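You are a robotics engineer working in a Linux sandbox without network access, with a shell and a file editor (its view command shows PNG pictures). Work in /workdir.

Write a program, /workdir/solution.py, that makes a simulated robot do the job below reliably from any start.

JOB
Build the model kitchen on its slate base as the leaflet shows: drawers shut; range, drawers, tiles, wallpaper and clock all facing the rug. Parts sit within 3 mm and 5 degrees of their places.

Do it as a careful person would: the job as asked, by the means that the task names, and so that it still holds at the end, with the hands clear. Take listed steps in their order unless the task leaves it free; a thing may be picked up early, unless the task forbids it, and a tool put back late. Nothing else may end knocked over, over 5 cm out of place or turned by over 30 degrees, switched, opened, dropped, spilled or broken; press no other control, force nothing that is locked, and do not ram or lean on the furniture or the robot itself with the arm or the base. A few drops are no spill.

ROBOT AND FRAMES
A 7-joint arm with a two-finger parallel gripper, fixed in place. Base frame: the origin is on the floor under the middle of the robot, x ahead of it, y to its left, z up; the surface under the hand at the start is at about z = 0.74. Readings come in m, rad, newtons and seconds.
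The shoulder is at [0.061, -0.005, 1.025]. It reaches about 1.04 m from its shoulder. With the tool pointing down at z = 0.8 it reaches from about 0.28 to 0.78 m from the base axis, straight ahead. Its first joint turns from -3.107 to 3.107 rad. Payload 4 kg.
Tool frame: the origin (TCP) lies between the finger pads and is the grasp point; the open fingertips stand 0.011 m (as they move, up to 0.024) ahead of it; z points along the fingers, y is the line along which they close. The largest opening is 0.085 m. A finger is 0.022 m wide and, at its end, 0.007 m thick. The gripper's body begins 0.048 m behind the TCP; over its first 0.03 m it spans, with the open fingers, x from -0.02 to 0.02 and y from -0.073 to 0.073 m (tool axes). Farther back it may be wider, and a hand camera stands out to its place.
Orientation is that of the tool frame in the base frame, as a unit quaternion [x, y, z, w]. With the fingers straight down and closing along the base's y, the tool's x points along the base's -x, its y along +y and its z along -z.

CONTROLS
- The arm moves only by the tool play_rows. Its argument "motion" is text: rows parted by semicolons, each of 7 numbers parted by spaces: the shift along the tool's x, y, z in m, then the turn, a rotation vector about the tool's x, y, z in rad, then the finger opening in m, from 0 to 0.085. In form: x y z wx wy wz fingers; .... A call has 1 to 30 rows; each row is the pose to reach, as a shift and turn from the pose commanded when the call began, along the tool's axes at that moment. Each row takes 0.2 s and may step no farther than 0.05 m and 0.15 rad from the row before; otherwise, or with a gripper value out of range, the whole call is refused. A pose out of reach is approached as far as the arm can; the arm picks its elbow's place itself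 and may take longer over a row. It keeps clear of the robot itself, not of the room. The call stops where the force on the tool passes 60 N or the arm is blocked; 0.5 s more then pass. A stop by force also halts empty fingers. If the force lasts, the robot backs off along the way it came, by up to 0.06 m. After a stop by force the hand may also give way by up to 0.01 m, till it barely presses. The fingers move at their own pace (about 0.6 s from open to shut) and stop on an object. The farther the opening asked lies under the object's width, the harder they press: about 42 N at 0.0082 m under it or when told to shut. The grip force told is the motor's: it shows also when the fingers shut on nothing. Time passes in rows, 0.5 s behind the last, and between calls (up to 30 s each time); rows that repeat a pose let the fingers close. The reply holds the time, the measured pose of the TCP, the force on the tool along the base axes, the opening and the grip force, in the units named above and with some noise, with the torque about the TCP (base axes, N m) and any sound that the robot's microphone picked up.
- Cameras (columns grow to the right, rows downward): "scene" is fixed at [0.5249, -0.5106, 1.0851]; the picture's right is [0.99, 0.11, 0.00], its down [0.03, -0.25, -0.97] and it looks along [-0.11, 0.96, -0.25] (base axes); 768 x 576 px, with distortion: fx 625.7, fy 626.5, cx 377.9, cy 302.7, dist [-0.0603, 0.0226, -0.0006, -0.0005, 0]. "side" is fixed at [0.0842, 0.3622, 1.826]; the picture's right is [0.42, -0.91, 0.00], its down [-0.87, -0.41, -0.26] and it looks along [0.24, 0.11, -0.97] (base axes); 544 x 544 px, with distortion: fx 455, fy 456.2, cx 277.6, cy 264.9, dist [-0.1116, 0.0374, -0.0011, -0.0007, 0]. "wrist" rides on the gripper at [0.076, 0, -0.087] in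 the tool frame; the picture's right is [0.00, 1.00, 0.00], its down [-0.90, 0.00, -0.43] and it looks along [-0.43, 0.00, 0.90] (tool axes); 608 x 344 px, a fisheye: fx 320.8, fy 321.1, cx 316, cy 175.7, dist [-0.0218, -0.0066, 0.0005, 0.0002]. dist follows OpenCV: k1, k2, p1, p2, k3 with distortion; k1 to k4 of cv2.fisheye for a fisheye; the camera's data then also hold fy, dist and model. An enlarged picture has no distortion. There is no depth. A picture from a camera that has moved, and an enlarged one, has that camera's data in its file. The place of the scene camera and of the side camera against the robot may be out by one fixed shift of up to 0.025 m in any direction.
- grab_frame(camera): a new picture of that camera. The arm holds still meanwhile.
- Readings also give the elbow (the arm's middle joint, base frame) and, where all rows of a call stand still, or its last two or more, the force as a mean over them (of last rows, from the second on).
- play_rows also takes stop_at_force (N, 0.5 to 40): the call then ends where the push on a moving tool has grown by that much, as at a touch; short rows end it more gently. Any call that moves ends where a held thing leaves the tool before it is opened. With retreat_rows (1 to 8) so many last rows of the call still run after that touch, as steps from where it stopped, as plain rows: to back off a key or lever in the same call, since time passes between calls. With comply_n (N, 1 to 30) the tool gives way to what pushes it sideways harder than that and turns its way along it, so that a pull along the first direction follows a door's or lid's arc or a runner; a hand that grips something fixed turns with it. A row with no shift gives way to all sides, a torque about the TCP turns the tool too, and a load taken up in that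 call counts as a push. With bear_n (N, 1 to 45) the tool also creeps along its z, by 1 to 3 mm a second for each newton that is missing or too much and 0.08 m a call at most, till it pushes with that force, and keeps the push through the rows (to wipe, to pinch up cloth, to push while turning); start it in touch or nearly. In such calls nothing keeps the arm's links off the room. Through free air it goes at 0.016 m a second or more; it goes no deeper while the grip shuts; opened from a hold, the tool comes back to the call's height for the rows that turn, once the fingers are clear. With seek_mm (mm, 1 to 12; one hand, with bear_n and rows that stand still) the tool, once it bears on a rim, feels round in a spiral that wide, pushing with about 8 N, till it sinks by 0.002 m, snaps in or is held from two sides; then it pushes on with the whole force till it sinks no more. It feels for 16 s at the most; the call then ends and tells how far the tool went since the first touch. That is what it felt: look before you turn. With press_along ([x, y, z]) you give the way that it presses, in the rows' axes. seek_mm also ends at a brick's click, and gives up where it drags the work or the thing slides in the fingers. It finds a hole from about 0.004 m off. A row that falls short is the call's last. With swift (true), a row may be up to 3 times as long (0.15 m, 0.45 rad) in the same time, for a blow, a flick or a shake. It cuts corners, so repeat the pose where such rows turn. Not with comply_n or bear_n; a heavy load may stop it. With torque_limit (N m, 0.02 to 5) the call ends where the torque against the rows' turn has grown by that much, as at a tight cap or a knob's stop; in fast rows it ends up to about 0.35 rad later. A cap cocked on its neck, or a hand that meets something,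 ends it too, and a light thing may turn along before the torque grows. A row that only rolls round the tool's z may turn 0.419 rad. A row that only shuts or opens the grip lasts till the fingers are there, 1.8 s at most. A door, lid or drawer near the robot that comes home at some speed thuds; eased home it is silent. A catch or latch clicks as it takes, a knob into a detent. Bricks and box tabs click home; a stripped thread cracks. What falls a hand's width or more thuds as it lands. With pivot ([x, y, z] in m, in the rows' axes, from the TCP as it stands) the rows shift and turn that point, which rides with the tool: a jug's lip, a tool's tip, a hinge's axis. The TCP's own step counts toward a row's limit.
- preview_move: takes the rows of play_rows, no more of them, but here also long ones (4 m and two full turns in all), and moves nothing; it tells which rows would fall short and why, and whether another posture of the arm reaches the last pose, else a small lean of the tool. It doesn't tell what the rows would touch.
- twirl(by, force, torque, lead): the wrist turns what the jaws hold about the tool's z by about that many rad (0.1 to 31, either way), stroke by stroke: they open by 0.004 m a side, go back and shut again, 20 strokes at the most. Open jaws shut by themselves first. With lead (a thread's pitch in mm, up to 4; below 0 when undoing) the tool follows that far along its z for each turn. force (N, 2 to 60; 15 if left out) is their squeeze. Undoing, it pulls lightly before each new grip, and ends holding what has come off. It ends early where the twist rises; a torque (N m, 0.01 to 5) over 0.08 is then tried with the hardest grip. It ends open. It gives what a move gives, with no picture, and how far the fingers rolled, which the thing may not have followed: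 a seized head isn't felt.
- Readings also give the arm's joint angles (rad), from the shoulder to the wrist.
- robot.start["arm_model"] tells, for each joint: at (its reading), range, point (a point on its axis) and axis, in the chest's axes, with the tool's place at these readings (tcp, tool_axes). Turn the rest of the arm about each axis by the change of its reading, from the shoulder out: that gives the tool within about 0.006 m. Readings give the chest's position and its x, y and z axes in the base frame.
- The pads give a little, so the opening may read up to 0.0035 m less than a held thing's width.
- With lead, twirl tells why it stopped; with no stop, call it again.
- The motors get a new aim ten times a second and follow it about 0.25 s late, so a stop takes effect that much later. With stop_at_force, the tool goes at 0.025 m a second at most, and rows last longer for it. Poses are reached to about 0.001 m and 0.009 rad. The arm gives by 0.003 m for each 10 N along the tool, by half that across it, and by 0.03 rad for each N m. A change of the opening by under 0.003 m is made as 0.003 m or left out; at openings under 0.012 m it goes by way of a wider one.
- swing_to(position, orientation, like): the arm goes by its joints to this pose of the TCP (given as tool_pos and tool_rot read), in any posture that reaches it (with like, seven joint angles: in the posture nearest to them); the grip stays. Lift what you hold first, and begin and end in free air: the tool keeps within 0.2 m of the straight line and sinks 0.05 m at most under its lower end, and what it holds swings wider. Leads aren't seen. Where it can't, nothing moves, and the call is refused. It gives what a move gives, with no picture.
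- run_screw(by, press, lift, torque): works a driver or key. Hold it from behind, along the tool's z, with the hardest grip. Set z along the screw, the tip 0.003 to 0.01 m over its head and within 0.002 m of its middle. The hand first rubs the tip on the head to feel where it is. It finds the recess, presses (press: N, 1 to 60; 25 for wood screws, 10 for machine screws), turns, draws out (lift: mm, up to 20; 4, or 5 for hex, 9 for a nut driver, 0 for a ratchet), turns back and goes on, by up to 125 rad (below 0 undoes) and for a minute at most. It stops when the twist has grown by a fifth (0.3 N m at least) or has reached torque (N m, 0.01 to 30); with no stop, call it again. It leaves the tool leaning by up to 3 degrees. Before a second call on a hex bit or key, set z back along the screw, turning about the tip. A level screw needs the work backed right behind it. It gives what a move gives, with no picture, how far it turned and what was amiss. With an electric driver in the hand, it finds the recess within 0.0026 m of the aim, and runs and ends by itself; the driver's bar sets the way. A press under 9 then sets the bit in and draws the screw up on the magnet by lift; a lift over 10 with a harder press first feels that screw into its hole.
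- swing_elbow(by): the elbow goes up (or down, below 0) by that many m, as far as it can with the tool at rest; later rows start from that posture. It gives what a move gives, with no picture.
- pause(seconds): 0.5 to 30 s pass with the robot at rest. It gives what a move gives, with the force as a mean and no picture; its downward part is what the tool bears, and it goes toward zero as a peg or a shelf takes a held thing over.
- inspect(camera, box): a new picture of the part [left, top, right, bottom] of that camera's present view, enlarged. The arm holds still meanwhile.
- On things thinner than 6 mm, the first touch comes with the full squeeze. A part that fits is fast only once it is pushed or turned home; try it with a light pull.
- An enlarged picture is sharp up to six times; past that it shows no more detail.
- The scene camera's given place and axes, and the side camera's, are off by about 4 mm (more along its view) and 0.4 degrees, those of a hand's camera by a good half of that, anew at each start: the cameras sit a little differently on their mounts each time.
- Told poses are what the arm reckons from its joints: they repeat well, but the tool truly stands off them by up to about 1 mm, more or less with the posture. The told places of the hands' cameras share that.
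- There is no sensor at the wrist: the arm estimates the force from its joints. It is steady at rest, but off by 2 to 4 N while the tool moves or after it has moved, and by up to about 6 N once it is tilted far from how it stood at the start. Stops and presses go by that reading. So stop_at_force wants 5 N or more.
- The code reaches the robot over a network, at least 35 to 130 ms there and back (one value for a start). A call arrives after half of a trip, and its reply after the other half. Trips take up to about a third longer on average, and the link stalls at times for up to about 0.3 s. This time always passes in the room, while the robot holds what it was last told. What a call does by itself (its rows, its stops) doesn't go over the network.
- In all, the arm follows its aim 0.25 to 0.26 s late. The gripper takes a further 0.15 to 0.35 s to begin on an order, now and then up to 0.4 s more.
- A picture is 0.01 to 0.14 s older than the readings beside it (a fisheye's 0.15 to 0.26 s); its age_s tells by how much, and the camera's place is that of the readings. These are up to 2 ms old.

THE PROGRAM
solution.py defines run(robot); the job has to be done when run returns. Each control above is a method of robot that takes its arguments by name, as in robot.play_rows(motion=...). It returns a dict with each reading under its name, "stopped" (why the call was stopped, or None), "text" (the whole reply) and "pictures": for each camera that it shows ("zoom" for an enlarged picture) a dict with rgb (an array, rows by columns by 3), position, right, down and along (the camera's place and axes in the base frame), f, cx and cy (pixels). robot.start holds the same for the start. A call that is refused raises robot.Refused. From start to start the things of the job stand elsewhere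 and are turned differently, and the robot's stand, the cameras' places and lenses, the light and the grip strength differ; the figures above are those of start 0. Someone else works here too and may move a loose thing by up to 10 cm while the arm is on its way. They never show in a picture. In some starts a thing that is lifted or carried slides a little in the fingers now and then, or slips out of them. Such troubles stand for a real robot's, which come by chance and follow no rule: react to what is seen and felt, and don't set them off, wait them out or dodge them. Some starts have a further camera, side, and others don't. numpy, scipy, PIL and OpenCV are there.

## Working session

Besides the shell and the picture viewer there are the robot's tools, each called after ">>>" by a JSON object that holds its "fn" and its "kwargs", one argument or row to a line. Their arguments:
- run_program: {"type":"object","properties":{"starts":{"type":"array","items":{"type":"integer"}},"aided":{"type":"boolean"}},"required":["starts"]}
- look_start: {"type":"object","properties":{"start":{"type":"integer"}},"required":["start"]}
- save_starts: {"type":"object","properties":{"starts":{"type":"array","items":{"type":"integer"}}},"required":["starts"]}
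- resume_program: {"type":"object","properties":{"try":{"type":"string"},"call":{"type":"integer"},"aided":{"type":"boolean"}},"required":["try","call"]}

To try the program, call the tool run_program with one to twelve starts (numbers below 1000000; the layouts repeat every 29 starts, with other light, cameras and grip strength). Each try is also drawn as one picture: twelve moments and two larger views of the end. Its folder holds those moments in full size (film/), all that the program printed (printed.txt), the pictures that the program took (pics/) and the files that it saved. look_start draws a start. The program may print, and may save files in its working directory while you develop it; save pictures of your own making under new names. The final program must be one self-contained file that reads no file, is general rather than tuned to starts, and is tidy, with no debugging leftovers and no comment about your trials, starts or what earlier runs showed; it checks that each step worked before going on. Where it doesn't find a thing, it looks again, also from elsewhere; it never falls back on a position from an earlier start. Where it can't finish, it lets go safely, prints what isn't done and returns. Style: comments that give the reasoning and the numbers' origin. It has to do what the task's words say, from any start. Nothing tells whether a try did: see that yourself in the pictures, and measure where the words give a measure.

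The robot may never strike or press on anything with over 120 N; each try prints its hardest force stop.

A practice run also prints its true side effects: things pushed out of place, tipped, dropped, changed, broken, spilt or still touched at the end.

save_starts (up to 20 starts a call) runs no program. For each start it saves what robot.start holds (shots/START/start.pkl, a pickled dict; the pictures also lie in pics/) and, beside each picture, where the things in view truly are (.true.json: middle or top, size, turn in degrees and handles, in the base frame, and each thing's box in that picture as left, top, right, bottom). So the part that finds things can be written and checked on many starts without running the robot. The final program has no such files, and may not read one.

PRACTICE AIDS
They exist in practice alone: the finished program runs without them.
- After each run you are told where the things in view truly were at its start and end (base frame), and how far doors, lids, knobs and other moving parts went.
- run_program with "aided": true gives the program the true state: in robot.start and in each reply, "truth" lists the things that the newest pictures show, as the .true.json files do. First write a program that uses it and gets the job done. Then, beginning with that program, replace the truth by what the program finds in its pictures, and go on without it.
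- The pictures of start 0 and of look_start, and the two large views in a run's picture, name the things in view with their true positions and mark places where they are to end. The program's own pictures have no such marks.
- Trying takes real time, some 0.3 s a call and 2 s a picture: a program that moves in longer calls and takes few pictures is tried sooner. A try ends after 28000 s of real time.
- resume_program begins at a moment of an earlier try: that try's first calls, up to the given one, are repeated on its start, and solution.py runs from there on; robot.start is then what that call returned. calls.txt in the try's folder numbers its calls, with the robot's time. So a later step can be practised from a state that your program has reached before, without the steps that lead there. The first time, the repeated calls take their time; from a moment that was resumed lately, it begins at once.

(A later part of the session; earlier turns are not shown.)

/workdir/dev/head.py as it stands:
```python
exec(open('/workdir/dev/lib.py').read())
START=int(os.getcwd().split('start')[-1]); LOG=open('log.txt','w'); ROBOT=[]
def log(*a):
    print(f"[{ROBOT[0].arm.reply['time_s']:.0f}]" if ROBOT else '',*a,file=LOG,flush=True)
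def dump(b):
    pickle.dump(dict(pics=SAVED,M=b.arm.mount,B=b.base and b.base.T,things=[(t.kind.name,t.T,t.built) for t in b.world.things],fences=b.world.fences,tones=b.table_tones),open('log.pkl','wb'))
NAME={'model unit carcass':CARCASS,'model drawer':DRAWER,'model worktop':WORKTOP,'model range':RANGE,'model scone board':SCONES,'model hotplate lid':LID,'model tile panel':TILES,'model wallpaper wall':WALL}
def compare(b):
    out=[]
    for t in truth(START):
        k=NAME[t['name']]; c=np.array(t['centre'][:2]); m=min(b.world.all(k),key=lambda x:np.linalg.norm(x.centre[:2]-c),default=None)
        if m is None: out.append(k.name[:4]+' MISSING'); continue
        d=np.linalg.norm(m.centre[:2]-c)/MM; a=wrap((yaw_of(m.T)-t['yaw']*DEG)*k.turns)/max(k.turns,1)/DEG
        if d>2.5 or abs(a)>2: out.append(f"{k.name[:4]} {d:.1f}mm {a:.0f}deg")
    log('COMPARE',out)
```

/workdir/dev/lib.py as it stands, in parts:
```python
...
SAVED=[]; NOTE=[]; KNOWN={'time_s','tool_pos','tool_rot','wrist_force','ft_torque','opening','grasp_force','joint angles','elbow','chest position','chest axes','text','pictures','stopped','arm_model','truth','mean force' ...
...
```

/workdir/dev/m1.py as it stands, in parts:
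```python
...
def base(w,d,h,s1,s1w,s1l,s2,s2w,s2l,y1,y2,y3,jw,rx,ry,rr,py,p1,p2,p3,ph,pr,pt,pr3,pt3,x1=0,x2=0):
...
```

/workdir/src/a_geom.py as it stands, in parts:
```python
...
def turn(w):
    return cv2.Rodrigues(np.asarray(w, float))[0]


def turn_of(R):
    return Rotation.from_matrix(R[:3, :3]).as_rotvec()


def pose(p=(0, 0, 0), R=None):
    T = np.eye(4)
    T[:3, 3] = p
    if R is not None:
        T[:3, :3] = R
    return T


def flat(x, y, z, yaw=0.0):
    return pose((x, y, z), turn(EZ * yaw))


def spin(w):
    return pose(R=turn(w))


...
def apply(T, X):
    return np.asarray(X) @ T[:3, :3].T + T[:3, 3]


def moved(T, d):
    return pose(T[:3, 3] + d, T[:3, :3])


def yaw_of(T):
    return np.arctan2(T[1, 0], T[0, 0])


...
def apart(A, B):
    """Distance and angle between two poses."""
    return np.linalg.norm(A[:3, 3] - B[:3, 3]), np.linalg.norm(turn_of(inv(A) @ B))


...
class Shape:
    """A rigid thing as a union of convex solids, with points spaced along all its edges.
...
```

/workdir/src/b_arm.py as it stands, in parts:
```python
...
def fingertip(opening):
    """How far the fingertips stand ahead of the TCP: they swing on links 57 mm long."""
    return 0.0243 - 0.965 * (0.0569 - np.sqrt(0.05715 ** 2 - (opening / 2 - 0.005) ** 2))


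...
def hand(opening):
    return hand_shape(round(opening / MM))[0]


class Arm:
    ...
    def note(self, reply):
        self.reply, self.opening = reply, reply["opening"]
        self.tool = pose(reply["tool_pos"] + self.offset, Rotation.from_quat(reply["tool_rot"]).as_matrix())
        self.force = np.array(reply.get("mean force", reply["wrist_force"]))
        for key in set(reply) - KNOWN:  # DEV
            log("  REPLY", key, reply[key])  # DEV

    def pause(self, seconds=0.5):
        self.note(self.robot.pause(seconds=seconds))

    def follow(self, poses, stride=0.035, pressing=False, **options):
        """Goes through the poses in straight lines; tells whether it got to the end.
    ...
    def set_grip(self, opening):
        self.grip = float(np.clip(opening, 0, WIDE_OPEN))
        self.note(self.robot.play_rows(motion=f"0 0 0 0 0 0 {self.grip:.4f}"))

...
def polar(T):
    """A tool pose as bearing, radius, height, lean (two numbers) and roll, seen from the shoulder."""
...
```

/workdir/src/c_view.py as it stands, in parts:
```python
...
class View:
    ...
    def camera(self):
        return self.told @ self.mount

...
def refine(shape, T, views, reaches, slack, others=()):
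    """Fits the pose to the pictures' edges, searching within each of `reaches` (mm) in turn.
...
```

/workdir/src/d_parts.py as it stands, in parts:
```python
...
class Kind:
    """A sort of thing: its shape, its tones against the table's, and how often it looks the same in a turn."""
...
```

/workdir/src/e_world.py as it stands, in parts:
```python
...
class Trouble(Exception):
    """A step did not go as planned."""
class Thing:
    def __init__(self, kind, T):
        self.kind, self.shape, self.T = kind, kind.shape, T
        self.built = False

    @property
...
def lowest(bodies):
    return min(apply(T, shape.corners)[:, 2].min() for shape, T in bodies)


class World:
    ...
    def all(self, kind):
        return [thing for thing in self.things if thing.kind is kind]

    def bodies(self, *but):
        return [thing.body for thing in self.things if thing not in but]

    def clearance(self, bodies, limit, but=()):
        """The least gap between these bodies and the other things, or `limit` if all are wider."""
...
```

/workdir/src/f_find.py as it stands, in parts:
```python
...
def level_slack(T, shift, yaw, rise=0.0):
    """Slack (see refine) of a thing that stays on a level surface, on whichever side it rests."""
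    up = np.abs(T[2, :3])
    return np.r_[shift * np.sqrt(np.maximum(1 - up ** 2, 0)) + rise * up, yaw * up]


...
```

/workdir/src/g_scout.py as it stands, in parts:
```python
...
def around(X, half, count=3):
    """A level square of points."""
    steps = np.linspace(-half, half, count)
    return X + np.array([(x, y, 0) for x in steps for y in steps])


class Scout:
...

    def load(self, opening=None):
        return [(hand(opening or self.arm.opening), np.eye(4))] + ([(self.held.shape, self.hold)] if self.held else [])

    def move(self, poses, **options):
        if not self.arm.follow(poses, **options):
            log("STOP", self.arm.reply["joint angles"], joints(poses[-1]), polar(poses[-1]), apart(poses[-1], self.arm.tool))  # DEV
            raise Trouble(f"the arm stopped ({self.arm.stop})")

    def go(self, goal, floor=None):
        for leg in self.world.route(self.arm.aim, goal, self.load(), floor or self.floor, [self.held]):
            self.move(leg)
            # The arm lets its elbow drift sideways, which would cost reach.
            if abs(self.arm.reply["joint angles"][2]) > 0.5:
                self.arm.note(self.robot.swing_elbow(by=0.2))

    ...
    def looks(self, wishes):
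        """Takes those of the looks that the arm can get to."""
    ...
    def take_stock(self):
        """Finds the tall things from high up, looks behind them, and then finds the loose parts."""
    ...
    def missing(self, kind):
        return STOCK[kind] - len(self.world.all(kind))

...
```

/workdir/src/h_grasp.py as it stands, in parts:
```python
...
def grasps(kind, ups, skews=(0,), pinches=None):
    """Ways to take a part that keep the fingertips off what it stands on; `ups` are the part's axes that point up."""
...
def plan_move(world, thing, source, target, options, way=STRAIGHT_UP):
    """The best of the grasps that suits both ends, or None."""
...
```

View /workdir/view/a.png

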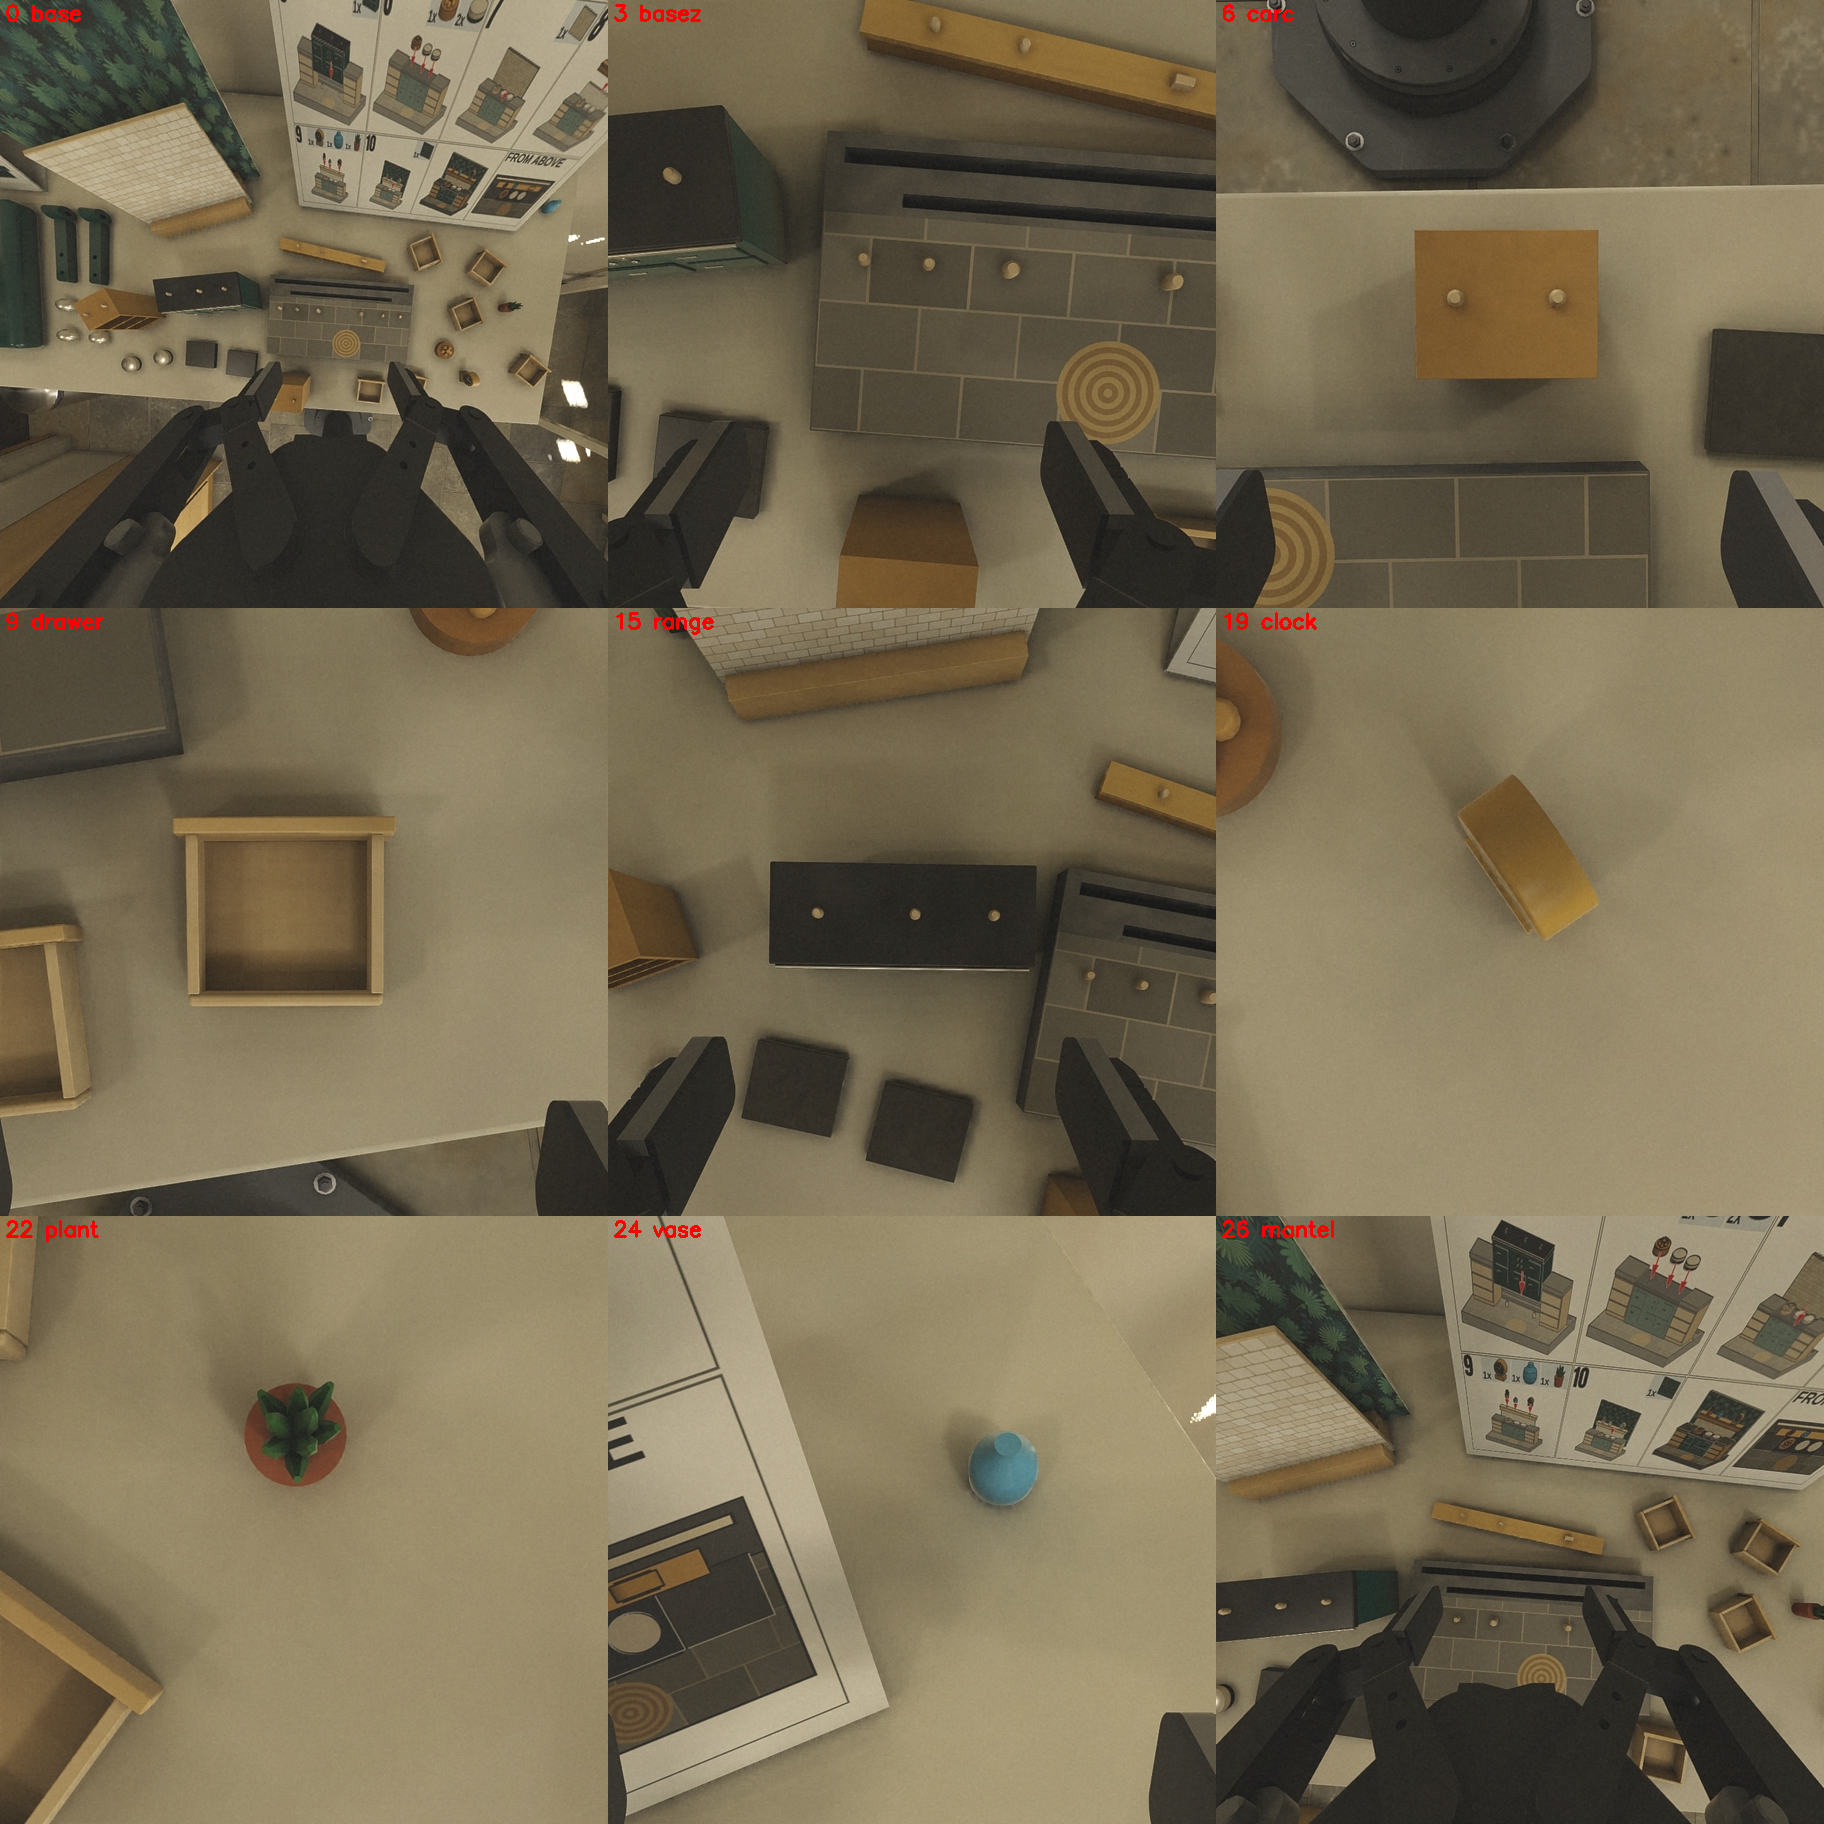

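```bash
cd /workdir && cat > src/i_hand.py <<'E'


# ---------------------------------------------------------------- taking and setting down

SQUEEZE = 9 * MM  # under a part's width; gives the hardest grip
TOUCH = 10.0  # N; the estimate of the force wanders by 4 N while the arm moves
SEEN = 0.4  # share of a thing's edges that a picture shows if the thing is there
CLOSE_FIT = (2.5, 2, 1.5, 1, 0.8, 0.8)


class Lost(Trouble):
    """A thing is not where it was thought to be."""

    def __init__(self, thing, how):
        super().__init__(f"the {thing.kind.name} {how}")
        self.thing = thing


class Handler(Scout):
    """Takes things, carries them and sets them down, checking each step with the wrist camera."""

    def picture(self, X, half):
        view = self.arm.picture(X, half)
        if self.held:
            view.blockers.append((self.held.shape, view.tool @ self.hold))
        return view

    def view_of(self, thing, margin=0.012):
        return self.picture(thing.centre, min(thing.shape.radius + margin, 0.12))

    def fit(self, thing, views, T=None, rise=0.7 * MM, reaches=CLOSE_FIT):
        T = thing.T if T is None else T
        spins = thing.kind.turns != ROUND or abs(T[2, 2]) < 0.9
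        fit = refine(thing.shape, T, views, reaches, level_slack(T, 3 * MM, 0.06 * spins, rise), self.world.bodies(thing))
        log(f"  fit {thing.kind.name} {fit.share:.2f} {fit.length / MM:.0f}", (fit.T[:3, 3] - T[:3, 3]) / MM, f"{yaw_of(fit.T @ inv(T)) / DEG:.1f}")  # DEV
        SAVED[-1].setdefault("fits", []).append((thing.kind.name, fit.T))  # DEV
        return fit

    def study(self, thing):
        """Looks at a loose thing from two sides, which also tells its front from its back."""
        radius, front = thing.shape.radius, -thing.T[:3, 1] if thing.kind.turns == 1 else thing.T[:3, 0]
        self.arm.tag = "study"  # DEV
        views = self.looks((around(thing.centre, radius / 2), 0.17 + radius, EZ + side * front, radius + 0.02, [thing]) for side in (0.6, -0.6))
        poses = [thing.T @ spin(EZ * way) for way in (0, np.pi)[:1 + (thing.kind in (CARCASS, CLOCK))]]
        fit = max((self.fit(thing, views, T, 0, (4, 3) + CLOSE_FIT) for T in poses), key=lambda fit: fit.evidence)
        if fit.share < SEEN:
            raise Lost(thing, "has been moved")
        thing.T = fit.T

    def take(self, thing, plan):
        grasp, thing.T, views = plan.grasp, plan.source, []
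        self.arm.tag = "take"  # DEV
        self.arm.grip = plan.opening
        self.go(moved(thing.T @ grasp.G, STRAIGHT_UP[-1]))
        above = apply(thing.T, thing.shape.corners)[:, 2].max() + 8 * MM - lowest([(hand(plan.opening), thing.T @ grasp.G)])
        for height in (min(above, 0.055), 0, None):
            views.append(self.view_of(thing))
            last, fit = self.fit(thing, views[-1:], rise=0), self.fit(thing, views)
            if last.share < SEEN or apart(last.T, thing.T)[0] > 3 * MM:
                raise Lost(thing, "has been moved")
            thing.T = fit.T
            if height is not None:
                self.move([moved(thing.T @ grasp.G, EZ * height)], **({} if height else {"stop_at_force": TOUCH}))
        self.arm.set_grip(grasp.width - SQUEEZE)
        view = self.view_of(thing)
        fit = self.fit(thing, [view], rise=0)
        log("  gripped", self.arm.opening / MM, grasp.width / MM, self.arm.reply["grasp_force"], self.arm.force)  # DEV
        if abs(self.arm.opening - grasp.width) > 3.5 * MM or fit.share < SEEN:
            raise Lost(thing, "is not in the fingers")
        self.world.things.remove(thing)
        self.held, self.hold = thing, inv(view.tool) @ fit.T
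        log("  hold", apply(inv(grasp.G) @ inv(self.hold), np.zeros(3)) / MM, turn_of(self.hold @ grasp.G) / DEG)  # DEV
        self.sighted = self.sight_held(view, self.hold).T
        self.move([moved(self.arm.aim, STRAIGHT_UP[-1])])
        self.check_hold()

    def sight_held(self, view, hold):
        """The held thing's pose in the tool frame by one picture; it can only slide and turn between the pads."""
        pads = pose(hold[:3, 3], np.eye(3))
        axis = np.abs(hold[1, :3])
        slack = np.r_[3 * MM * np.sqrt(np.maximum(1 - axis ** 2, 0)) + 0.3 * MM * axis, 0.06 * axis + 0.002]
        fit = refine(self.held.shape, view.tool @ hold, [view], CLOSE_FIT, slack)
        SAVED[-1].setdefault("fits", []).append((self.held.kind.name, fit.T))  # DEV
        return fit._replace(T=inv(view.tool) @ fit.T)

    def check_hold(self):
        view = self.arm.picture(apply(self.arm.tool @ self.hold, self.held.shape.middle), min(self.held.shape.radius + 0.012, 0.12))
        fit = self.sight_held(view, self.sighted)
        log(f"  held {fit.share:.2f}", (fit.T[:3, 3] - self.sighted[:3, 3]) / MM, turn_of(fit.T @ inv(self.sighted)) / DEG, self.arm.opening / MM)  # DEV

    def steer(self, T, **options):
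        """Moves the held thing to that pose, counting from where it is measured to be."""
        now = self.arm.tool @ self.hold
        if apart(now, T)[1] < 0.008:  # the arm leaves out smaller turns
            return self.arm.follow([moved(self.arm.aim, T[:3, 3] - now[:3, 3])], **options)
        return self.arm.follow([T @ inv(self.hold)], **options)

    def release(self, opening, T):
        self.arm.set_grip(opening)
        self.held.T = T
        self.world.things.append(self.held)
        self.held = None

    def seat(self, support, seat, plan, depth):
        """Sets the held part on its pegs, which are `depth` long."""
        thing, seat = self.held, inv(support.T) @ plan.target
        self.arm.tag = "seat"  # DEV
        self.go(moved(support.T @ seat @ inv(self.hold), STRAIGHT_UP[-1]))
        views = []
        for height in (0.04, depth + 5 * MM, None):
            views.append(self.picture(apply(support.T, seat[:3, 3]), min(support.shape.radius + 0.012, 0.1)))
            support.T = self.fit(support, views).T
            if height:
                self.steer(moved(support.T @ seat, EZ * height))
        self.check_hold()
        target = support.T @ seat
        for dz in np.r_[depth + 1 * MM, np.arange(depth - MM, -7 * MM, -2 * MM)]:
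            self.arm.follow([moved(self.arm.aim, (target[:3, 3] + EZ * dz) - (self.arm.aim @ self.hold)[:3, 3])], pressing=True)
            self.arm.pause()
            log(f"  dz {dz / MM:.1f}", ((self.arm.tool @ self.hold)[:3, 3] - target[:3, 3]) / MM, self.arm.force, self.arm.reply["ft_torque"])  # DEV
            if self.arm.force[2] > 22:
                break
        self.check_hold()
        self.arm.follow([self.arm.tool], pressing=True)
        self.release(plan.release, target)
        views = [self.view_of(thing)]
        self.fit(thing, views)
        for height in (0.04, 0.045):
            self.move([moved(self.arm.aim, EZ * height)])
            views.append(self.view_of(thing))
        thing.T = self.fit(thing, views, rise=2 * MM).T
        thing.built = True
        log("  seated", apply(inv(support.T), thing.T[:3, 3]) / MM, yaw_of(inv(support.T) @ thing.T) / DEG)  # DEV
E
python3 - <<'E'
import re
p='/workdir/src/g_scout.py'; s=open(p).read()
s=s.replace("self.load(), floor or self.floor, [self.held])","self.load(), floor or self.floor)")
s=s.replace("""        return [(hand(opening or self.arm.opening), np.eye(4))] + ([(self.held.shape, self.hold)] if self.held else [])""",
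"""        openings = [self.arm.opening] if self.held or abs(self.arm.opening - self.arm.grip) < 3 * MM else [self.arm.opening, self.arm.grip]
        return [(hand(opening), np.eye(4)) for opening in openings] + ([(self.held.shape, self.hold)] if self.held else [])""").replace("def load(self, opening=None)","def load(self)")
open(p,'w').write(s)
E
cat >> dev/head.py <<'E'
class Counted:
    """counts calls so that checkpoints can be resumed"""
    def __init__(s,r,n=0): s.r=r; s.n=n; s.start=r.start; s.Refused=r.Refused
    def __getattr__(s,k):
        f=getattr(s.r,k)
        def g(**kw):
            s.n+=1; return f(**kw)
        return g
KINDS={k.name:k for k in list(globals().values()) if isinstance(k,Kind)}
def checkpoint(b,name):
    a=b.arm; th=b.world.things
    st=dict(n=b.robot.n,things=[(t.kind.name,{k:v for k,v in t.__dict__.items() if k not in('kind','shape','support')},th.index(t.support) if getattr(t,'support',None) else None) for t in th],fences=b.world.fences,
            arm={k:getattr(a,k) for k in('lens','mount','offset','aim','grip','reply')},start=b.robot.start,
            b={k:v for k,v in b.__dict__.items() if k not in('robot','arm','world','base','held')})
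    pickle.dump(st,open(f'cp_{name}.pkl','wb')); log('CHECKPOINT',name,b.robot.n)
def restore(cls,robot,path):
    st=pickle.load(open('/workdir/runs/'+path,'rb')); r=Counted(robot,st['n']); r.start=st['start']; b=cls(r); ROBOT.append(b)
    b.arm.__dict__.update(st['arm']); b.arm.note(st['arm']['reply']); b.__dict__.update(st['b']); b.world.fences=st['fences']
    for n,d,_ in st['things']:
        t=b.world.add(KINDS.get(n) or Kind("scene camera", Shape([box(-80, 80, -80, 80, -350, 80)], step=20)),None); t.__dict__.update(d)
    for t,(_,_,k) in zip(b.world.things,st['things']):
        if k is not None: t.support=b.world.things[k]
    b.base=b.world.all(BASE)[0]
    return b
E
cat > solution.py <<'E'
exec(open('/workdir/dev/head.py').read())
def run(robot):
    b=Handler(Counted(robot)); ROBOT.append(b)
    try:
        b.take_stock()
        compare(b); log('missing',[k.name for k in STOCK if b.missing(k)>0]); checkpoint(b,'stock'); del SAVED[:]
        for x in (-0.097,0.097):
            t=[t for t in b.world.all(CARCASS) if not t.built][0]
            b.study(t); seat=flat(x,.0153,0)
            p=plan_move(b.world,t,t.T,b.base.T@seat,grasps(CARCASS,[EZ])); log('plan',p.cost,p.grasp.G[:3,3]/MM,p.grasp.G[:3,2])
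            b.take(t,p); b.seat(b.base,seat,p,7*MM)
        checkpoint(b,'carcass')
    except Exception: log(traceback.format_exc())
    dump(b)
E
```

```text
(no output)
```

>>> {"fn": "run_program", "kwargs": {
  "starts": [12]
}}

```text
start 12: the program ran to its end; ended at 351 s after 265 calls; force stops 0; side effects: none; picture: runs/020_start12/film.png
truly, at the start (base frame, m): model range middle [0.254, 0.575, 0.778], turned -51.0 degrees; model hotplate lid middle [0.072, 0.5, 0.746], turned 162.0 degrees; model hotplate lid middle [0.073, 0.624, 0.746], turned -110.0 degrees; model scone board middle [0.516, 0.096, 0.749], turned -21.0 degrees; model unit carcass middle [0.179, 0.543, 0.776], turned -43.0 degrees; model worktop middle [0.148, 0.466, 0.744], turned 20.0 degrees; model drawer middle [0.378, 0.193, 0.749], turned 30.0 degrees; model drawer middle [0.682, 0.108, 0.749], turned -173.0 degrees; model drawer middle [0.837, 0.251, 0.749], turned 102.0 degrees; model unit carcass middle [0.241, 0.485, 0.776], turned -43.0 degrees; model worktop middle [0.206, 0.356, 0.744], turned -15.0 degrees; model drawer middle [0.598, 0.295, 0.749], turned 76.0 degrees; model drawer middle [0.539, 0.176, 0.749], turned -76.0 degrees; model drawer middle [0.567, 0.015, 0.749], turned -162.0 degrees; model tile panel middle [0.284, 0.663, 0.81], turned -38.0 degrees; model wallpaper wall middle [0.312, 0.698, 0.843], turned -38.0 degrees
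truly, at the end (base frame, m): model range middle [0.254, 0.575, 0.778], turned -51.0 degrees; model hotplate lid middle [0.072, 0.5, 0.746], turned 162.0 degrees; model hotplate lid middle [0.073, 0.624, 0.746], turned -110.0 degrees; model scone board middle [0.516, 0.096, 0.749], turned -21.0 degrees; model unit carcass middle [0.339, 0.448, 0.798], turned -45.0 degrees; model worktop middle [0.148, 0.466, 0.744], turned 20.0 degrees; model drawer middle [0.378, 0.193, 0.749], turned 30.0 degrees; model drawer middle [0.682, 0.108, 0.749], turned -173.0 degrees; model drawer middle [0.837, 0.251, 0.749], turned 102.0 degrees; model unit carcass middle [0.475, 0.311, 0.798], turned -45.0 degrees; model worktop middle [0.206, 0.356, 0.744], turned -15.0 degrees; model drawer middle [0.598, 0.295, 0.749], turned 76.0 degrees; model drawer middle [0.539, 0.176, 0.749], turned -76.0 degrees; model drawer middle [0.567, 0.015, 0.749], turned -162.0 degrees; model tile panel middle [0.284, 0.663, 0.81], turned -38.0 degrees; model wallpaper wall middle [0.312, 0.698, 0.843], turned -38.0 degrees
```

```bash
cd /workdir && sed -n '/COMPARE/,$p' runs/020_start12/log.txt
```

```text
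[231] COMPARE []
[231] missing []
[231] CHECKPOINT stock 139
[241]   fit carcass 0.92 1029 [ 0.36 -0.12  0.  ] 0.1
[241]   fit carcass 0.62 1033 [ 0.36 -0.11  0.  ] 0.1
[241] plan 0.336774883304655 [ 0.    0.   62.44] [ 0.  0. -1.]
[246]   REPLY out of reach, approached as far as the arm can row 1
[247]   fit carcass 0.91 340 [-0.24 -0.18 -0.  ] -0.1
[247]   fit carcass 0.91 340 [-0.28 -0.24 -0.2 ] -0.0
[249]   fit carcass 0.90 340 [-0.07 -0.18  0.  ] 0.0
[249]   fit carcass 0.90 680 [ 0.01 -0.04  0.17] -0.0
[252]   fit carcass 0.86 344 [-0.07 -0.18  0.  ] 0.0
[252]   fit carcass 0.88 1027 [ 0.03 -0.    0.13] 0.0
[254]   fit carcass 0.79 308 [-0.33  0.06 -0.  ] 0.1
[254]   gripped 58.0 58.0 30.2 [ 0.3  -0.45  0.68]
[254]   hold [-0.08  0.01 -0.38] [-0.12  0.25  0.03]
[257]   held 0.87 [0.05 0.01 0.04] [ 0.01  0.06 -0.01] 58.0
[261]   fit base 0.92 1854 [ 0.26 -0.22  0.56] -0.0
[263]   fit base 0.91 3387 [-0.08  0.09 -0.12] -0.0
[265]   fit base 0.91 4764 [-0.03  0.06  0.12] 0.0
[266]   held 0.90 [ 0.17 -0.03 -0.06] [ 0.02  0.15 -0.02] 58.0
[268]   dz 8.0 [-0.78  0.09  8.34] [-0.25  0.05  0.34] [-0.16, -0.09, 0.0]
[270]   dz 6.0 [-0.58  0.29  6.14] [-0.9  -0.04  0.47] [-0.16, -0.19, 0.05]
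[272]   dz 4.0 [-0.33  0.08  3.84] [-0.17 -0.85 -0.14] [-0.13, -0.19, 0.08]
[274]   dz 2.0 [-0.05 -0.17  1.84] [-1.08 -0.22  0.16] [-0.1, -0.26, 0.08]
[276]   dz 0.0 [ 0.12 -0.01  0.04] [-1.08 -0.1   0.55] [-0.12, -0.23, 0.1]
[278]   dz -2.0 [ 0.12 -0.01 -0.06] [-1.75 -0.95  3.89] [-0.15, -0.24, 0.11]
[279]   dz -4.0 [ 0.12  0.09 -0.06] [-2.35 -1.88  7.47] [-0.2, -0.22, 0.12]
[281]   dz -6.0 [ 0.12  0.09 -0.06] [-3.   -2.84 11.03] [-0.25, -0.2, 0.12]
[282]   held 0.90 [ 0.12 -0.02 -0.01] [ 0.02  0.1  -0.03] 58.0
[285]   fit carcass 0.90 287 [ 0.01  0.27 -0.15] 0.0
[290]   fit carcass 0.90 849 [-0.04  0.12 -0.26] 0.0
[290]   seated [-97.11  15.36  -0.26] 0.0012758364904482344
[298]   REPLY out of reach, approached as far as the arm can row 1
[304]   REPLY out of reach, approached as far as the arm can row 1
[305]   fit carcass 0.73 1020 [-0.32 -1.09 -0.  ] -0.1
[305]   fit carcass 0.48 1023 [-0.33 -1.08  0.  ] -0.1
[305] plan 0.37846779898176686 [ 0.   -0.72 61.44] [ 0.    0.13 -0.99]
[308]   fit carcass 0.93 335 [ 0.48  0.45 -0.  ] -0.1
[308]   fit carcass 0.93 335 [ 0.46  0.43 -0.12] -0.1
[310]   fit carcass 0.92 338 [-0.03  0.2  -0.  ] -0.0
[310]   fit carcass 0.91 673 [-0.05  0.07 -0.14] -0.0
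[313]   fit carcass 0.87 341 [-0.17 -0.1   0.  ] -0.0
[313]   fit carcass 0.89 1014 [-0.02  0.    0.13] 0.0
[316]   fit carcass 0.85 301 [-0.44  0.33  0.  ] 0.0
[316]   gripped 58.0 58.0 29.3 [-0.5  -0.91  0.3 ]
[316]   hold [-0.31 -0.02 -0.28] [-0.16 -0.07  0.04]
[318]   held 0.89 [-0.05  0.01  0.01] [-0.01 -0.02 -0.  ] 58.0
[323]   fit base 0.96 1390 [-0.04 -0.19 -0.36] -0.0
[325]   fit base 0.96 2560 [-0.01  0.02 -0.05] -0.0
[327]   fit base 0.94 3625 [-0.05 -0.01  0.02] 0.0
[328]   held 0.90 [ 0.06 -0.02  0.02] [-0.    0.07  0.  ] 58.0
[330]   dz 8.0 [-0.15  0.22  8.52] [-0.71 -0.09 -0.07] [-0.04, -0.19, -0.04]
[332]   dz 6.0 [-0.15  0.22  6.02] [-1.18 -0.62  0.41] [0.04, -0.29, -0.05]
[334]   dz 4.0 [-0.85 -0.08  3.72] [-0.28 -0.05 -0.04] [-0.06, -0.18, -0.01]
[336]   dz 2.0 [-0.75  0.22  2.02] [-0.48  0.21  0.05] [-0.1, -0.16, -0.03]
[338]   dz 0.0 [-0.62  0.42  0.42] [-0.7  -0.02  0.94] [-0.09, -0.21, -0.09]
[339]   dz -2.0 [-0.57  0.4   0.32] [-1.5  -0.54  4.02] [-0.17, -0.24, -0.12]
[341]   dz -4.0 [-0.58  0.51  0.32] [-2.38 -1.41  7.65] [-0.22, -0.2, -0.11]
[343]   dz -6.0 [-0.47  0.6   0.22] [-3.26 -2.14 11.16] [-0.25, -0.15, -0.12]
[344]   held 0.90 [ 0.01 -0.04  0.04] [ 0.01  0.06 -0.01] 58.0
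[347]   fit carcass 0.88 283 [-1.46  0.2   0.24] -0.0
[351]   fit carcass 0.89 843 [-1.48  0.32  0.15] -0.0
[351]   seated [95.72 14.48  0.15] -0.016769921850549093
[351] CHECKPOINT carcass 265
```

View /workdir/runs/020_start12/film.png

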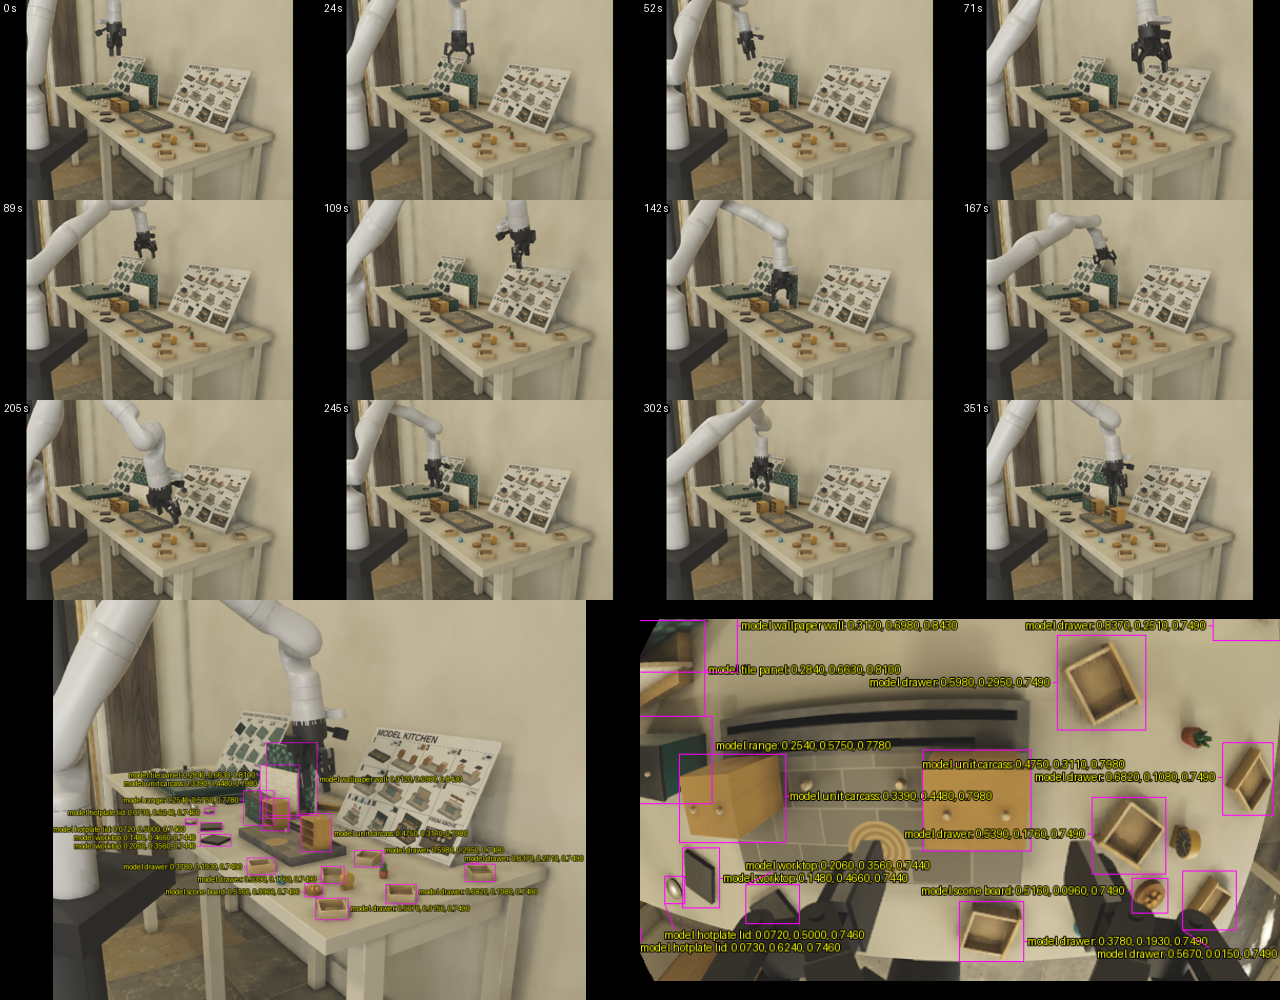

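```bash
cd /workdir
python3 - <<'E'
p='/workdir/src/i_hand.py'; s=open(p).read()
s=s[:s.index("    def steer(")]
s+='''    def steer(self, T, **options):
        """Moves the held thing to that pose, counting from where it is measured to be."""
        now = self.arm.tool @ self.hold
        if apart(now, T)[1] < 0.008:  # the arm leaves out smaller turns
            self.move([moved(self.arm.aim, T[:3, 3] - now[:3, 3])], **options)
        else:
            self.move([T @ inv(self.hold)], **options)

    def error(self, T):
        """How far the held thing is from that pose, along the pose's axes."""
        return apply(inv(T), (self.arm.tool @ self.hold)[:3, 3])

    def release(self, opening):
        thing = self.held
        thing.T, self.held = self.arm.tool @ self.hold, None
        self.world.things.append(thing)
        self.arm.set_grip(opening)

    def lower(self, T):
        """Lowers the held thing to that pose; tells whether it got there."""
        self.steer(moved(T, EZ * -0.5 * MM), pressing=True, stride=0.005)
        self.arm.pause()
        log("  lowered", self.error(T) / MM, self.arm.force)  # DEV
        return self.error(T) @ T[2, :3] < 1.5 * MM

    def withdraw(self, thing):
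        """Lifts the open hand off the thing, and measures on the way how that has come to rest."""
        views = []
        for height in (0.035, 0.05):
            self.move([moved(self.arm.aim, EZ * height)])
            views.append(self.view_of(thing))
        fit = self.fit(thing, views, rise=2 * MM)
        if fit.share < SEEN:
            raise Lost(thing, "did not stay where it was put")
        thing.T = fit.T

    def set_down(self, plan):
        thing = self.held
        self.arm.tag = "stage"  # DEV
        self.go(moved(plan.target @ inv(self.hold), STRAIGHT_UP[-1]))
        self.check_hold()
        self.steer(moved(plan.target, EZ * 8 * MM), stop_at_force=TOUCH)
        self.lower(plan.target)
        self.release(plan.release)
        self.withdraw(thing)
'''
open(p,'w').write(s)
p='/workdir/src/e_world.py'; s=open(p).read()
s=s.replace("        self.built = False\n","        self.place = None  # its number in PLACES once it is built in\n")
open(p,'w').write(s)
p='/workdir/dev/head.py'; s=open(p).read()
s=s.replace("t.T,t.built)","t.T,t.place)")
open(p,'w').write(s)
E
cat > src/j_build.py <<'E'


# ---------------------------------------------------------------- the leaflet's steps

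class Place(NamedTuple):
    kind: Kind
    T: np.ndarray  # in the base's frame
    on: object  # the number of the place that it rests on; None for the base
    sink: float  # how far pegs or a slot take it in


def leaflet_places():
    places = []

    def add(kind, on, x, y, z, sink):
        places.append(Place(kind, (np.eye(4) if on is None else places[on].T) @ flat(x * MM, y * MM, z * MM), on, sink * MM))
        return len(places) - 1

    carcasses = [add(CARCASS, None, x, PEG_ROW + 2.3, 0, 7) for x in (-97, 97)]
    for carcass, shelf in itertools.product(carcasses, (9.1, 28.6, 48.1)):
        add(DRAWER, carcass, 0, -4, shelf, 43)
    for carcass in carcasses:
        add(WORKTOP, carcass, 0, -2.3, 68.6, 4.4)
    stove = add(RANGE, None, 0, PEG_ROW, 0, 7)
    for kind, x in ((SCONES, -42), (LID, 6.2), (LID, 45.2)):
        add(kind, stove, x, 0.2, 70.8, 5.8)
    tiles = add(TILES, None, 0, TILE_SLOT, -18, 18)
    mantel = add(MANTEL, tiles, 0, 0, 126, 5)
    for kind, x in ((PLANT, -65.5), (VASE, -20), (CLOCK, 61)):
        add(kind, mantel, x, -0.7, 13.6, 6)
    add(WALL, None, 0, WALL_SLOT, -18, 18)
    return places


PLACES = leaflet_places()
DRAWER_PLAY = 1.3 * MM  # between a drawer's sides and the shelf above
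PUSHING_TILT, PUSHING_GAP = 30 * DEG, 0.02  # the fingertips lead, and push at two points


class Builder(Handler):
    """Builds the kitchen, one place after the other."""

    def support(self, place):
        return next((thing for thing in self.world.things if thing.place == place.on is not None), self.base)

    def target(self, place):
        """Where the part is to go: mostly with what it rests on, but using the pegs' play so that errors do not add up."""
        ideal = self.base.T @ place.T
        if place.on is None:
            return ideal
        actual = self.support(place).T @ inv(PLACES[place.on].T) @ place.T
        return actual if place.kind is DRAWER else moved(actual, 0.3 * (ideal - actual)[:3, 3] * [1, 1, 0])

    def plan_for(self, thing, source, place):
        target = self.target(place)
        if place.kind is not DRAWER:
            return plan_move(self.world, thing, source, target, grasps(thing.kind, [source[2, :3], EZ]))
        out = -target[:3, 1]
        for depth in (0.029, 0.023):
            way = np.vstack([np.outer(np.linspace(0, depth + 0.012, 4), out), STRAIGHT_UP[1:] + out * (depth + 0.012)])
            plan = plan_move(self.world, thing, source, moved(target, out * (place.sink - depth)),
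                             grasps(DRAWER, [source[2, :3], EZ], pinches=PINCHES[DRAWER][:1]), way)
            if plan:
                return plan
        return None

    def stage(self, thing, place):
        """Puts the thing on a free spot of the table from which it can be taken to its place."""
        spots = [apply(self.base.T, (x, y, -BASE_HEIGHT)) for x in np.arange(-0.4, 0.4, 0.02) for y in np.arange(-0.16, 0.2, 0.02)]
        poses = []
        for X in spots:
            T = flat(*X, polar(pose(X))[0] - np.pi / 2) @ thing.kind.upright
            if (apply(T, thing.shape.corners)[:, :2] @ self.table[:, :2].T + self.table[:, 2]).max() < 0:
                room = self.world.clearance([(thing.shape, T)], 0.04, [thing])
                poses += [(abs(polar(T)[1] - 0.5) - 10 * room, T)] * int(room > 8 * MM)
        for _, T in sorted(poses, key=lambda entry: entry[0])[:6]:
            for skews in ((0,), np.arange(-32, 33, 4) * DEG):
                plan = self.plan_for(thing, T, place) and plan_move(self.world, thing, thing.T, T, grasps(thing.kind, [thing.T[2, :3], EZ], skews))
                if plan:
                    log("stage", plan.cost, plan.grasp.G[:3, 2], plan.grasp.skew)  # DEV
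                    self.take(thing, plan)
                    self.set_down(plan)
                    return
        raise Trouble(f"no way to take the {thing.kind.name}")

    def fetch(self, place):
        """Takes a loose part for that place, with a grasp that suits the place too."""
        loose = [thing for thing in self.world.all(place.kind) if thing.place is None]
        plans = [self.plan_for(thing, thing.T, place) for thing in loose]
        thing = loose[np.argmin([plan.cost if plan else 9 + polar(thing.T)[1] for plan, thing in zip(plans, loose)])]
        self.study(thing)
        plan = self.plan_for(thing, thing.T, place)
        if plan is None:
            self.stage(thing, place)
            plan = self.plan_for(thing, thing.T, place)
        log("plan", thing.kind.name, round(plan.cost, 2), plan.grasp.G[:3, 3] / MM, plan.grasp.G[:3, 2], plan.opening, plan.release)  # DEV
        self.take(thing, plan)
        return plan

    def approach(self, place, seat, shifts):
        """Brings the held part to these shifts from its seat, measuring from each where its support is."""
        support, views = self.support(place), []
        self.go(moved(self.target(place) @ seat @ inv(self.hold), shifts[0]))
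        for k, shift in enumerate(shifts):
            if k:
                self.steer(moved(self.target(place) @ seat, shift))
            X = support.centre if support.shape.radius < 0.06 else self.target(place)[:3, 3]
            views.append(self.picture(X, min(support.shape.radius + 0.012, 0.1)))
            fit = self.fit(support, views)
            if fit.share < SEEN:
                raise Lost(support, "is not in its place")
            support.T = fit.T
        self.check_hold()

    def seat(self, place, plan):
        thing, seat = self.held, inv(self.target(place)) @ plan.target
        self.arm.tag = "seat"  # DEV
        self.approach(place, seat, [STRAIGHT_UP[-1], EZ * 0.04, EZ * (place.sink + 4 * MM)])
        if not self.lower(self.target(place) @ seat):
            raise Trouble(f"the {thing.kind.name} missed its pegs")
        self.release(plan.release)
        self.withdraw(thing)
        thing.T = thing.T @ inv(seat)

    def slide_in(self, place, plan):
        drawer, carcass, out = self.held, self.support(place), -self.target(place)[:3, 1]
        depth = place.sink - apart(self.target(place), plan.target)[0]
        mouth = flat(0, -place.sink, DRAWER_PLAY / 2)
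        self.arm.tag = "drawer"  # DEV
        self.approach(place, mouth, [out * 0.012 + STRAIGHT_UP[-1], out * 0.012 + EZ * 0.04, out * 0.012, out * 0.004])
        for inside in (0.004, depth):
            T = self.target(place) @ mouth @ flat(0, inside, 0)
            self.steer(T, stride=0.004, stop_at_force=TOUCH)
            view = self.view_of(carcass)
            log("  inside", inside, self.error(T) / MM, self.arm.force)  # DEV
            self.fit(carcass, [view], rise=0)
        self.release(plan.release)
        self.move([moved(self.arm.aim, out * 0.025)])
        self.push_shut(drawer, place)

    def push_shut(self, drawer, place):
        carcass, shut = self.support(place), self.target(place)
        out, z = -shut[:3, 1], turn(EX * PUSHING_TILT) @ -EZ
        R = shut[:3, :3] @ np.c_[np.cross(EX, z), EX, z]
        R = max((R, R @ turn(EZ * np.pi)), key=lambda R: R[:, 1] @ self.arm.aim[:3, 1])
        corner = fingertip(PUSHING_GAP) * R[:, 2] + PAD_WIDTH / 2 * R[:, 0] * np.sign(R[2, 0])
        front = np.array([0, DRAWER.shape.lo[1], DRAWER.shape.middle[2]])
        self.arm.grip = PUSHING_GAP
        self.move([pose(apply(drawer.T, front) + out * 0.012 - corner, R)])
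        views = [self.view_of(carcass, 0.03)]
        carcass.T = self.fit(carcass, views).T
        self.fit(drawer, views)
        shut = self.target(place)
        self.move([pose(apply(shut, front) + out * 0.006 - corner, R)], stride=0.005, stop_at_force=TOUCH)
        self.move([pose(apply(shut, front) - out * 0.3 * MM - corner, R)], stride=0.002, pressing=True)
        self.arm.pause()
        log("  pushed", apply(inv(shut), self.arm.tool[:3, 3] + corner) / MM - front / MM, self.arm.force)  # DEV
        self.move([moved(self.arm.aim, out * 0.015)])
        drawer.T = shut
        views = [self.view_of(carcass)]
        self.move([moved(self.arm.aim, out * 0.015 + EZ * 0.06)])
        views.append(self.view_of(carcass))
        carcass.T, drawer.T = self.fit(carcass, views).T, self.fit(drawer, views).T
        log("  drawer", apply(inv(self.target(place)), drawer.T[:3, 3]) / MM, "carcass", apply(inv(self.base.T @ PLACES[place.on].T), carcass.T[:3, 3]) / MM)  # DEV

    def build(self, number):
        place = PLACES[number]
        log(f"=== {number} {place.kind.name}")  # DEV
        plan = self.fetch(place)
        thing = self.held
        (self.slide_in if place.kind is DRAWER else self.seat)(place, plan)
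        thing.place = number
        D = inv(self.base.T @ place.T) @ thing.T
        log(f"BUILT {number} {place.kind.name}", D[:3, 3] / MM, round(yaw_of(D) / DEG, 1))  # DEV
E
cat > solution.py <<'E'
exec(open('/workdir/dev/head.py').read())
def run(robot):
    b=Builder(Counted(robot)); ROBOT.append(b)
    try:
        b.take_stock()
        compare(b); log('missing',[k.name for k in STOCK if b.missing(k)>0]); checkpoint(b,'stock'); del SAVED[:]
        for n in range(14):
            b.build(n); checkpoint(b,str(n))
    except Exception: log(traceback.format_exc())
    dump(b)
E
```

```text
(no output)
```

>>> {"fn": "run_program", "kwargs": {
  "starts": [16]
}}

```text
start 16: the program ran to its end; ended at 501 s after 386 calls; force stops 0; side effects: none; picture: runs/021_start16/film.png
truly, at the start (base frame, m): model range middle [0.234, 0.692, 0.778], turned -44.0 degrees; model hotplate lid middle [-0.014, 0.677, 0.746], turned -121.0 degrees; model hotplate lid middle [0.113, 0.742, 0.746], turned -94.0 degrees; model scone board middle [0.663, 0.209, 0.749], turned -62.0 degrees; model unit carcass middle [0.187, 0.601, 0.776], turned -53.0 degrees; model worktop middle [0.044, 0.614, 0.744], turned 88.0 degrees; model drawer middle [0.471, 0.304, 0.749], turned 145.0 degrees; model drawer middle [0.33, 0.312, 0.749], turned -177.0 degrees; model drawer middle [0.544, 0.389, 0.749], turned 83.0 degrees; model unit carcass middle [0.24, 0.402, 0.776], turned 56.0 degrees; model worktop middle [0.181, 0.463, 0.744], turned -143.0 degrees; model drawer middle [0.55, 0.122, 0.749], turned 167.0 degrees; model drawer middle [0.512, 0.213, 0.749], turned 23.0 degrees; model drawer middle [0.687, 0.347, 0.749], turned -64.0 degrees;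 model tile panel middle [0.241, 0.786, 0.81], turned -41.0 degrees; model wallpaper wall middle [0.271, 0.819, 0.843], turned -41.0 degrees
truly, at the end (base frame, m): model range middle [0.234, 0.692, 0.778], turned -44.0 degrees; model hotplate lid middle [-0.014, 0.677, 0.746], turned -121.0 degrees; model hotplate lid middle [0.113, 0.742, 0.746], turned -94.0 degrees; model scone board middle [0.663, 0.209, 0.749], turned -62.0 degrees; model unit carcass middle [0.304, 0.554, 0.798], turned -45.0 degrees; model worktop middle [0.044, 0.614, 0.744], turned 88.0 degrees; model drawer middle [0.471, 0.304, 0.749], turned 145.0 degrees; model drawer middle [0.33, 0.312, 0.749], turned -177.0 degrees; model drawer middle [0.544, 0.389, 0.749], turned 83.0 degrees; model unit carcass middle [0.441, 0.416, 0.798], turned -45.0 degrees; model worktop middle [0.181, 0.463, 0.744], turned -143.0 degrees; model drawer middle [0.552, 0.137, 0.749], turned 171.0 degrees; model drawer middle [0.301, 0.551, 0.799], turned -45.0 degrees; model drawer middle [0.3, 0.551, 0.78], turned -45.0 degrees; model tile panel middle [0.241, 0.786, 0.81], turned -41.0 degrees; model wallpaper wall middle [0.271, 0.819, 0.843], turned -41.0 degrees
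```

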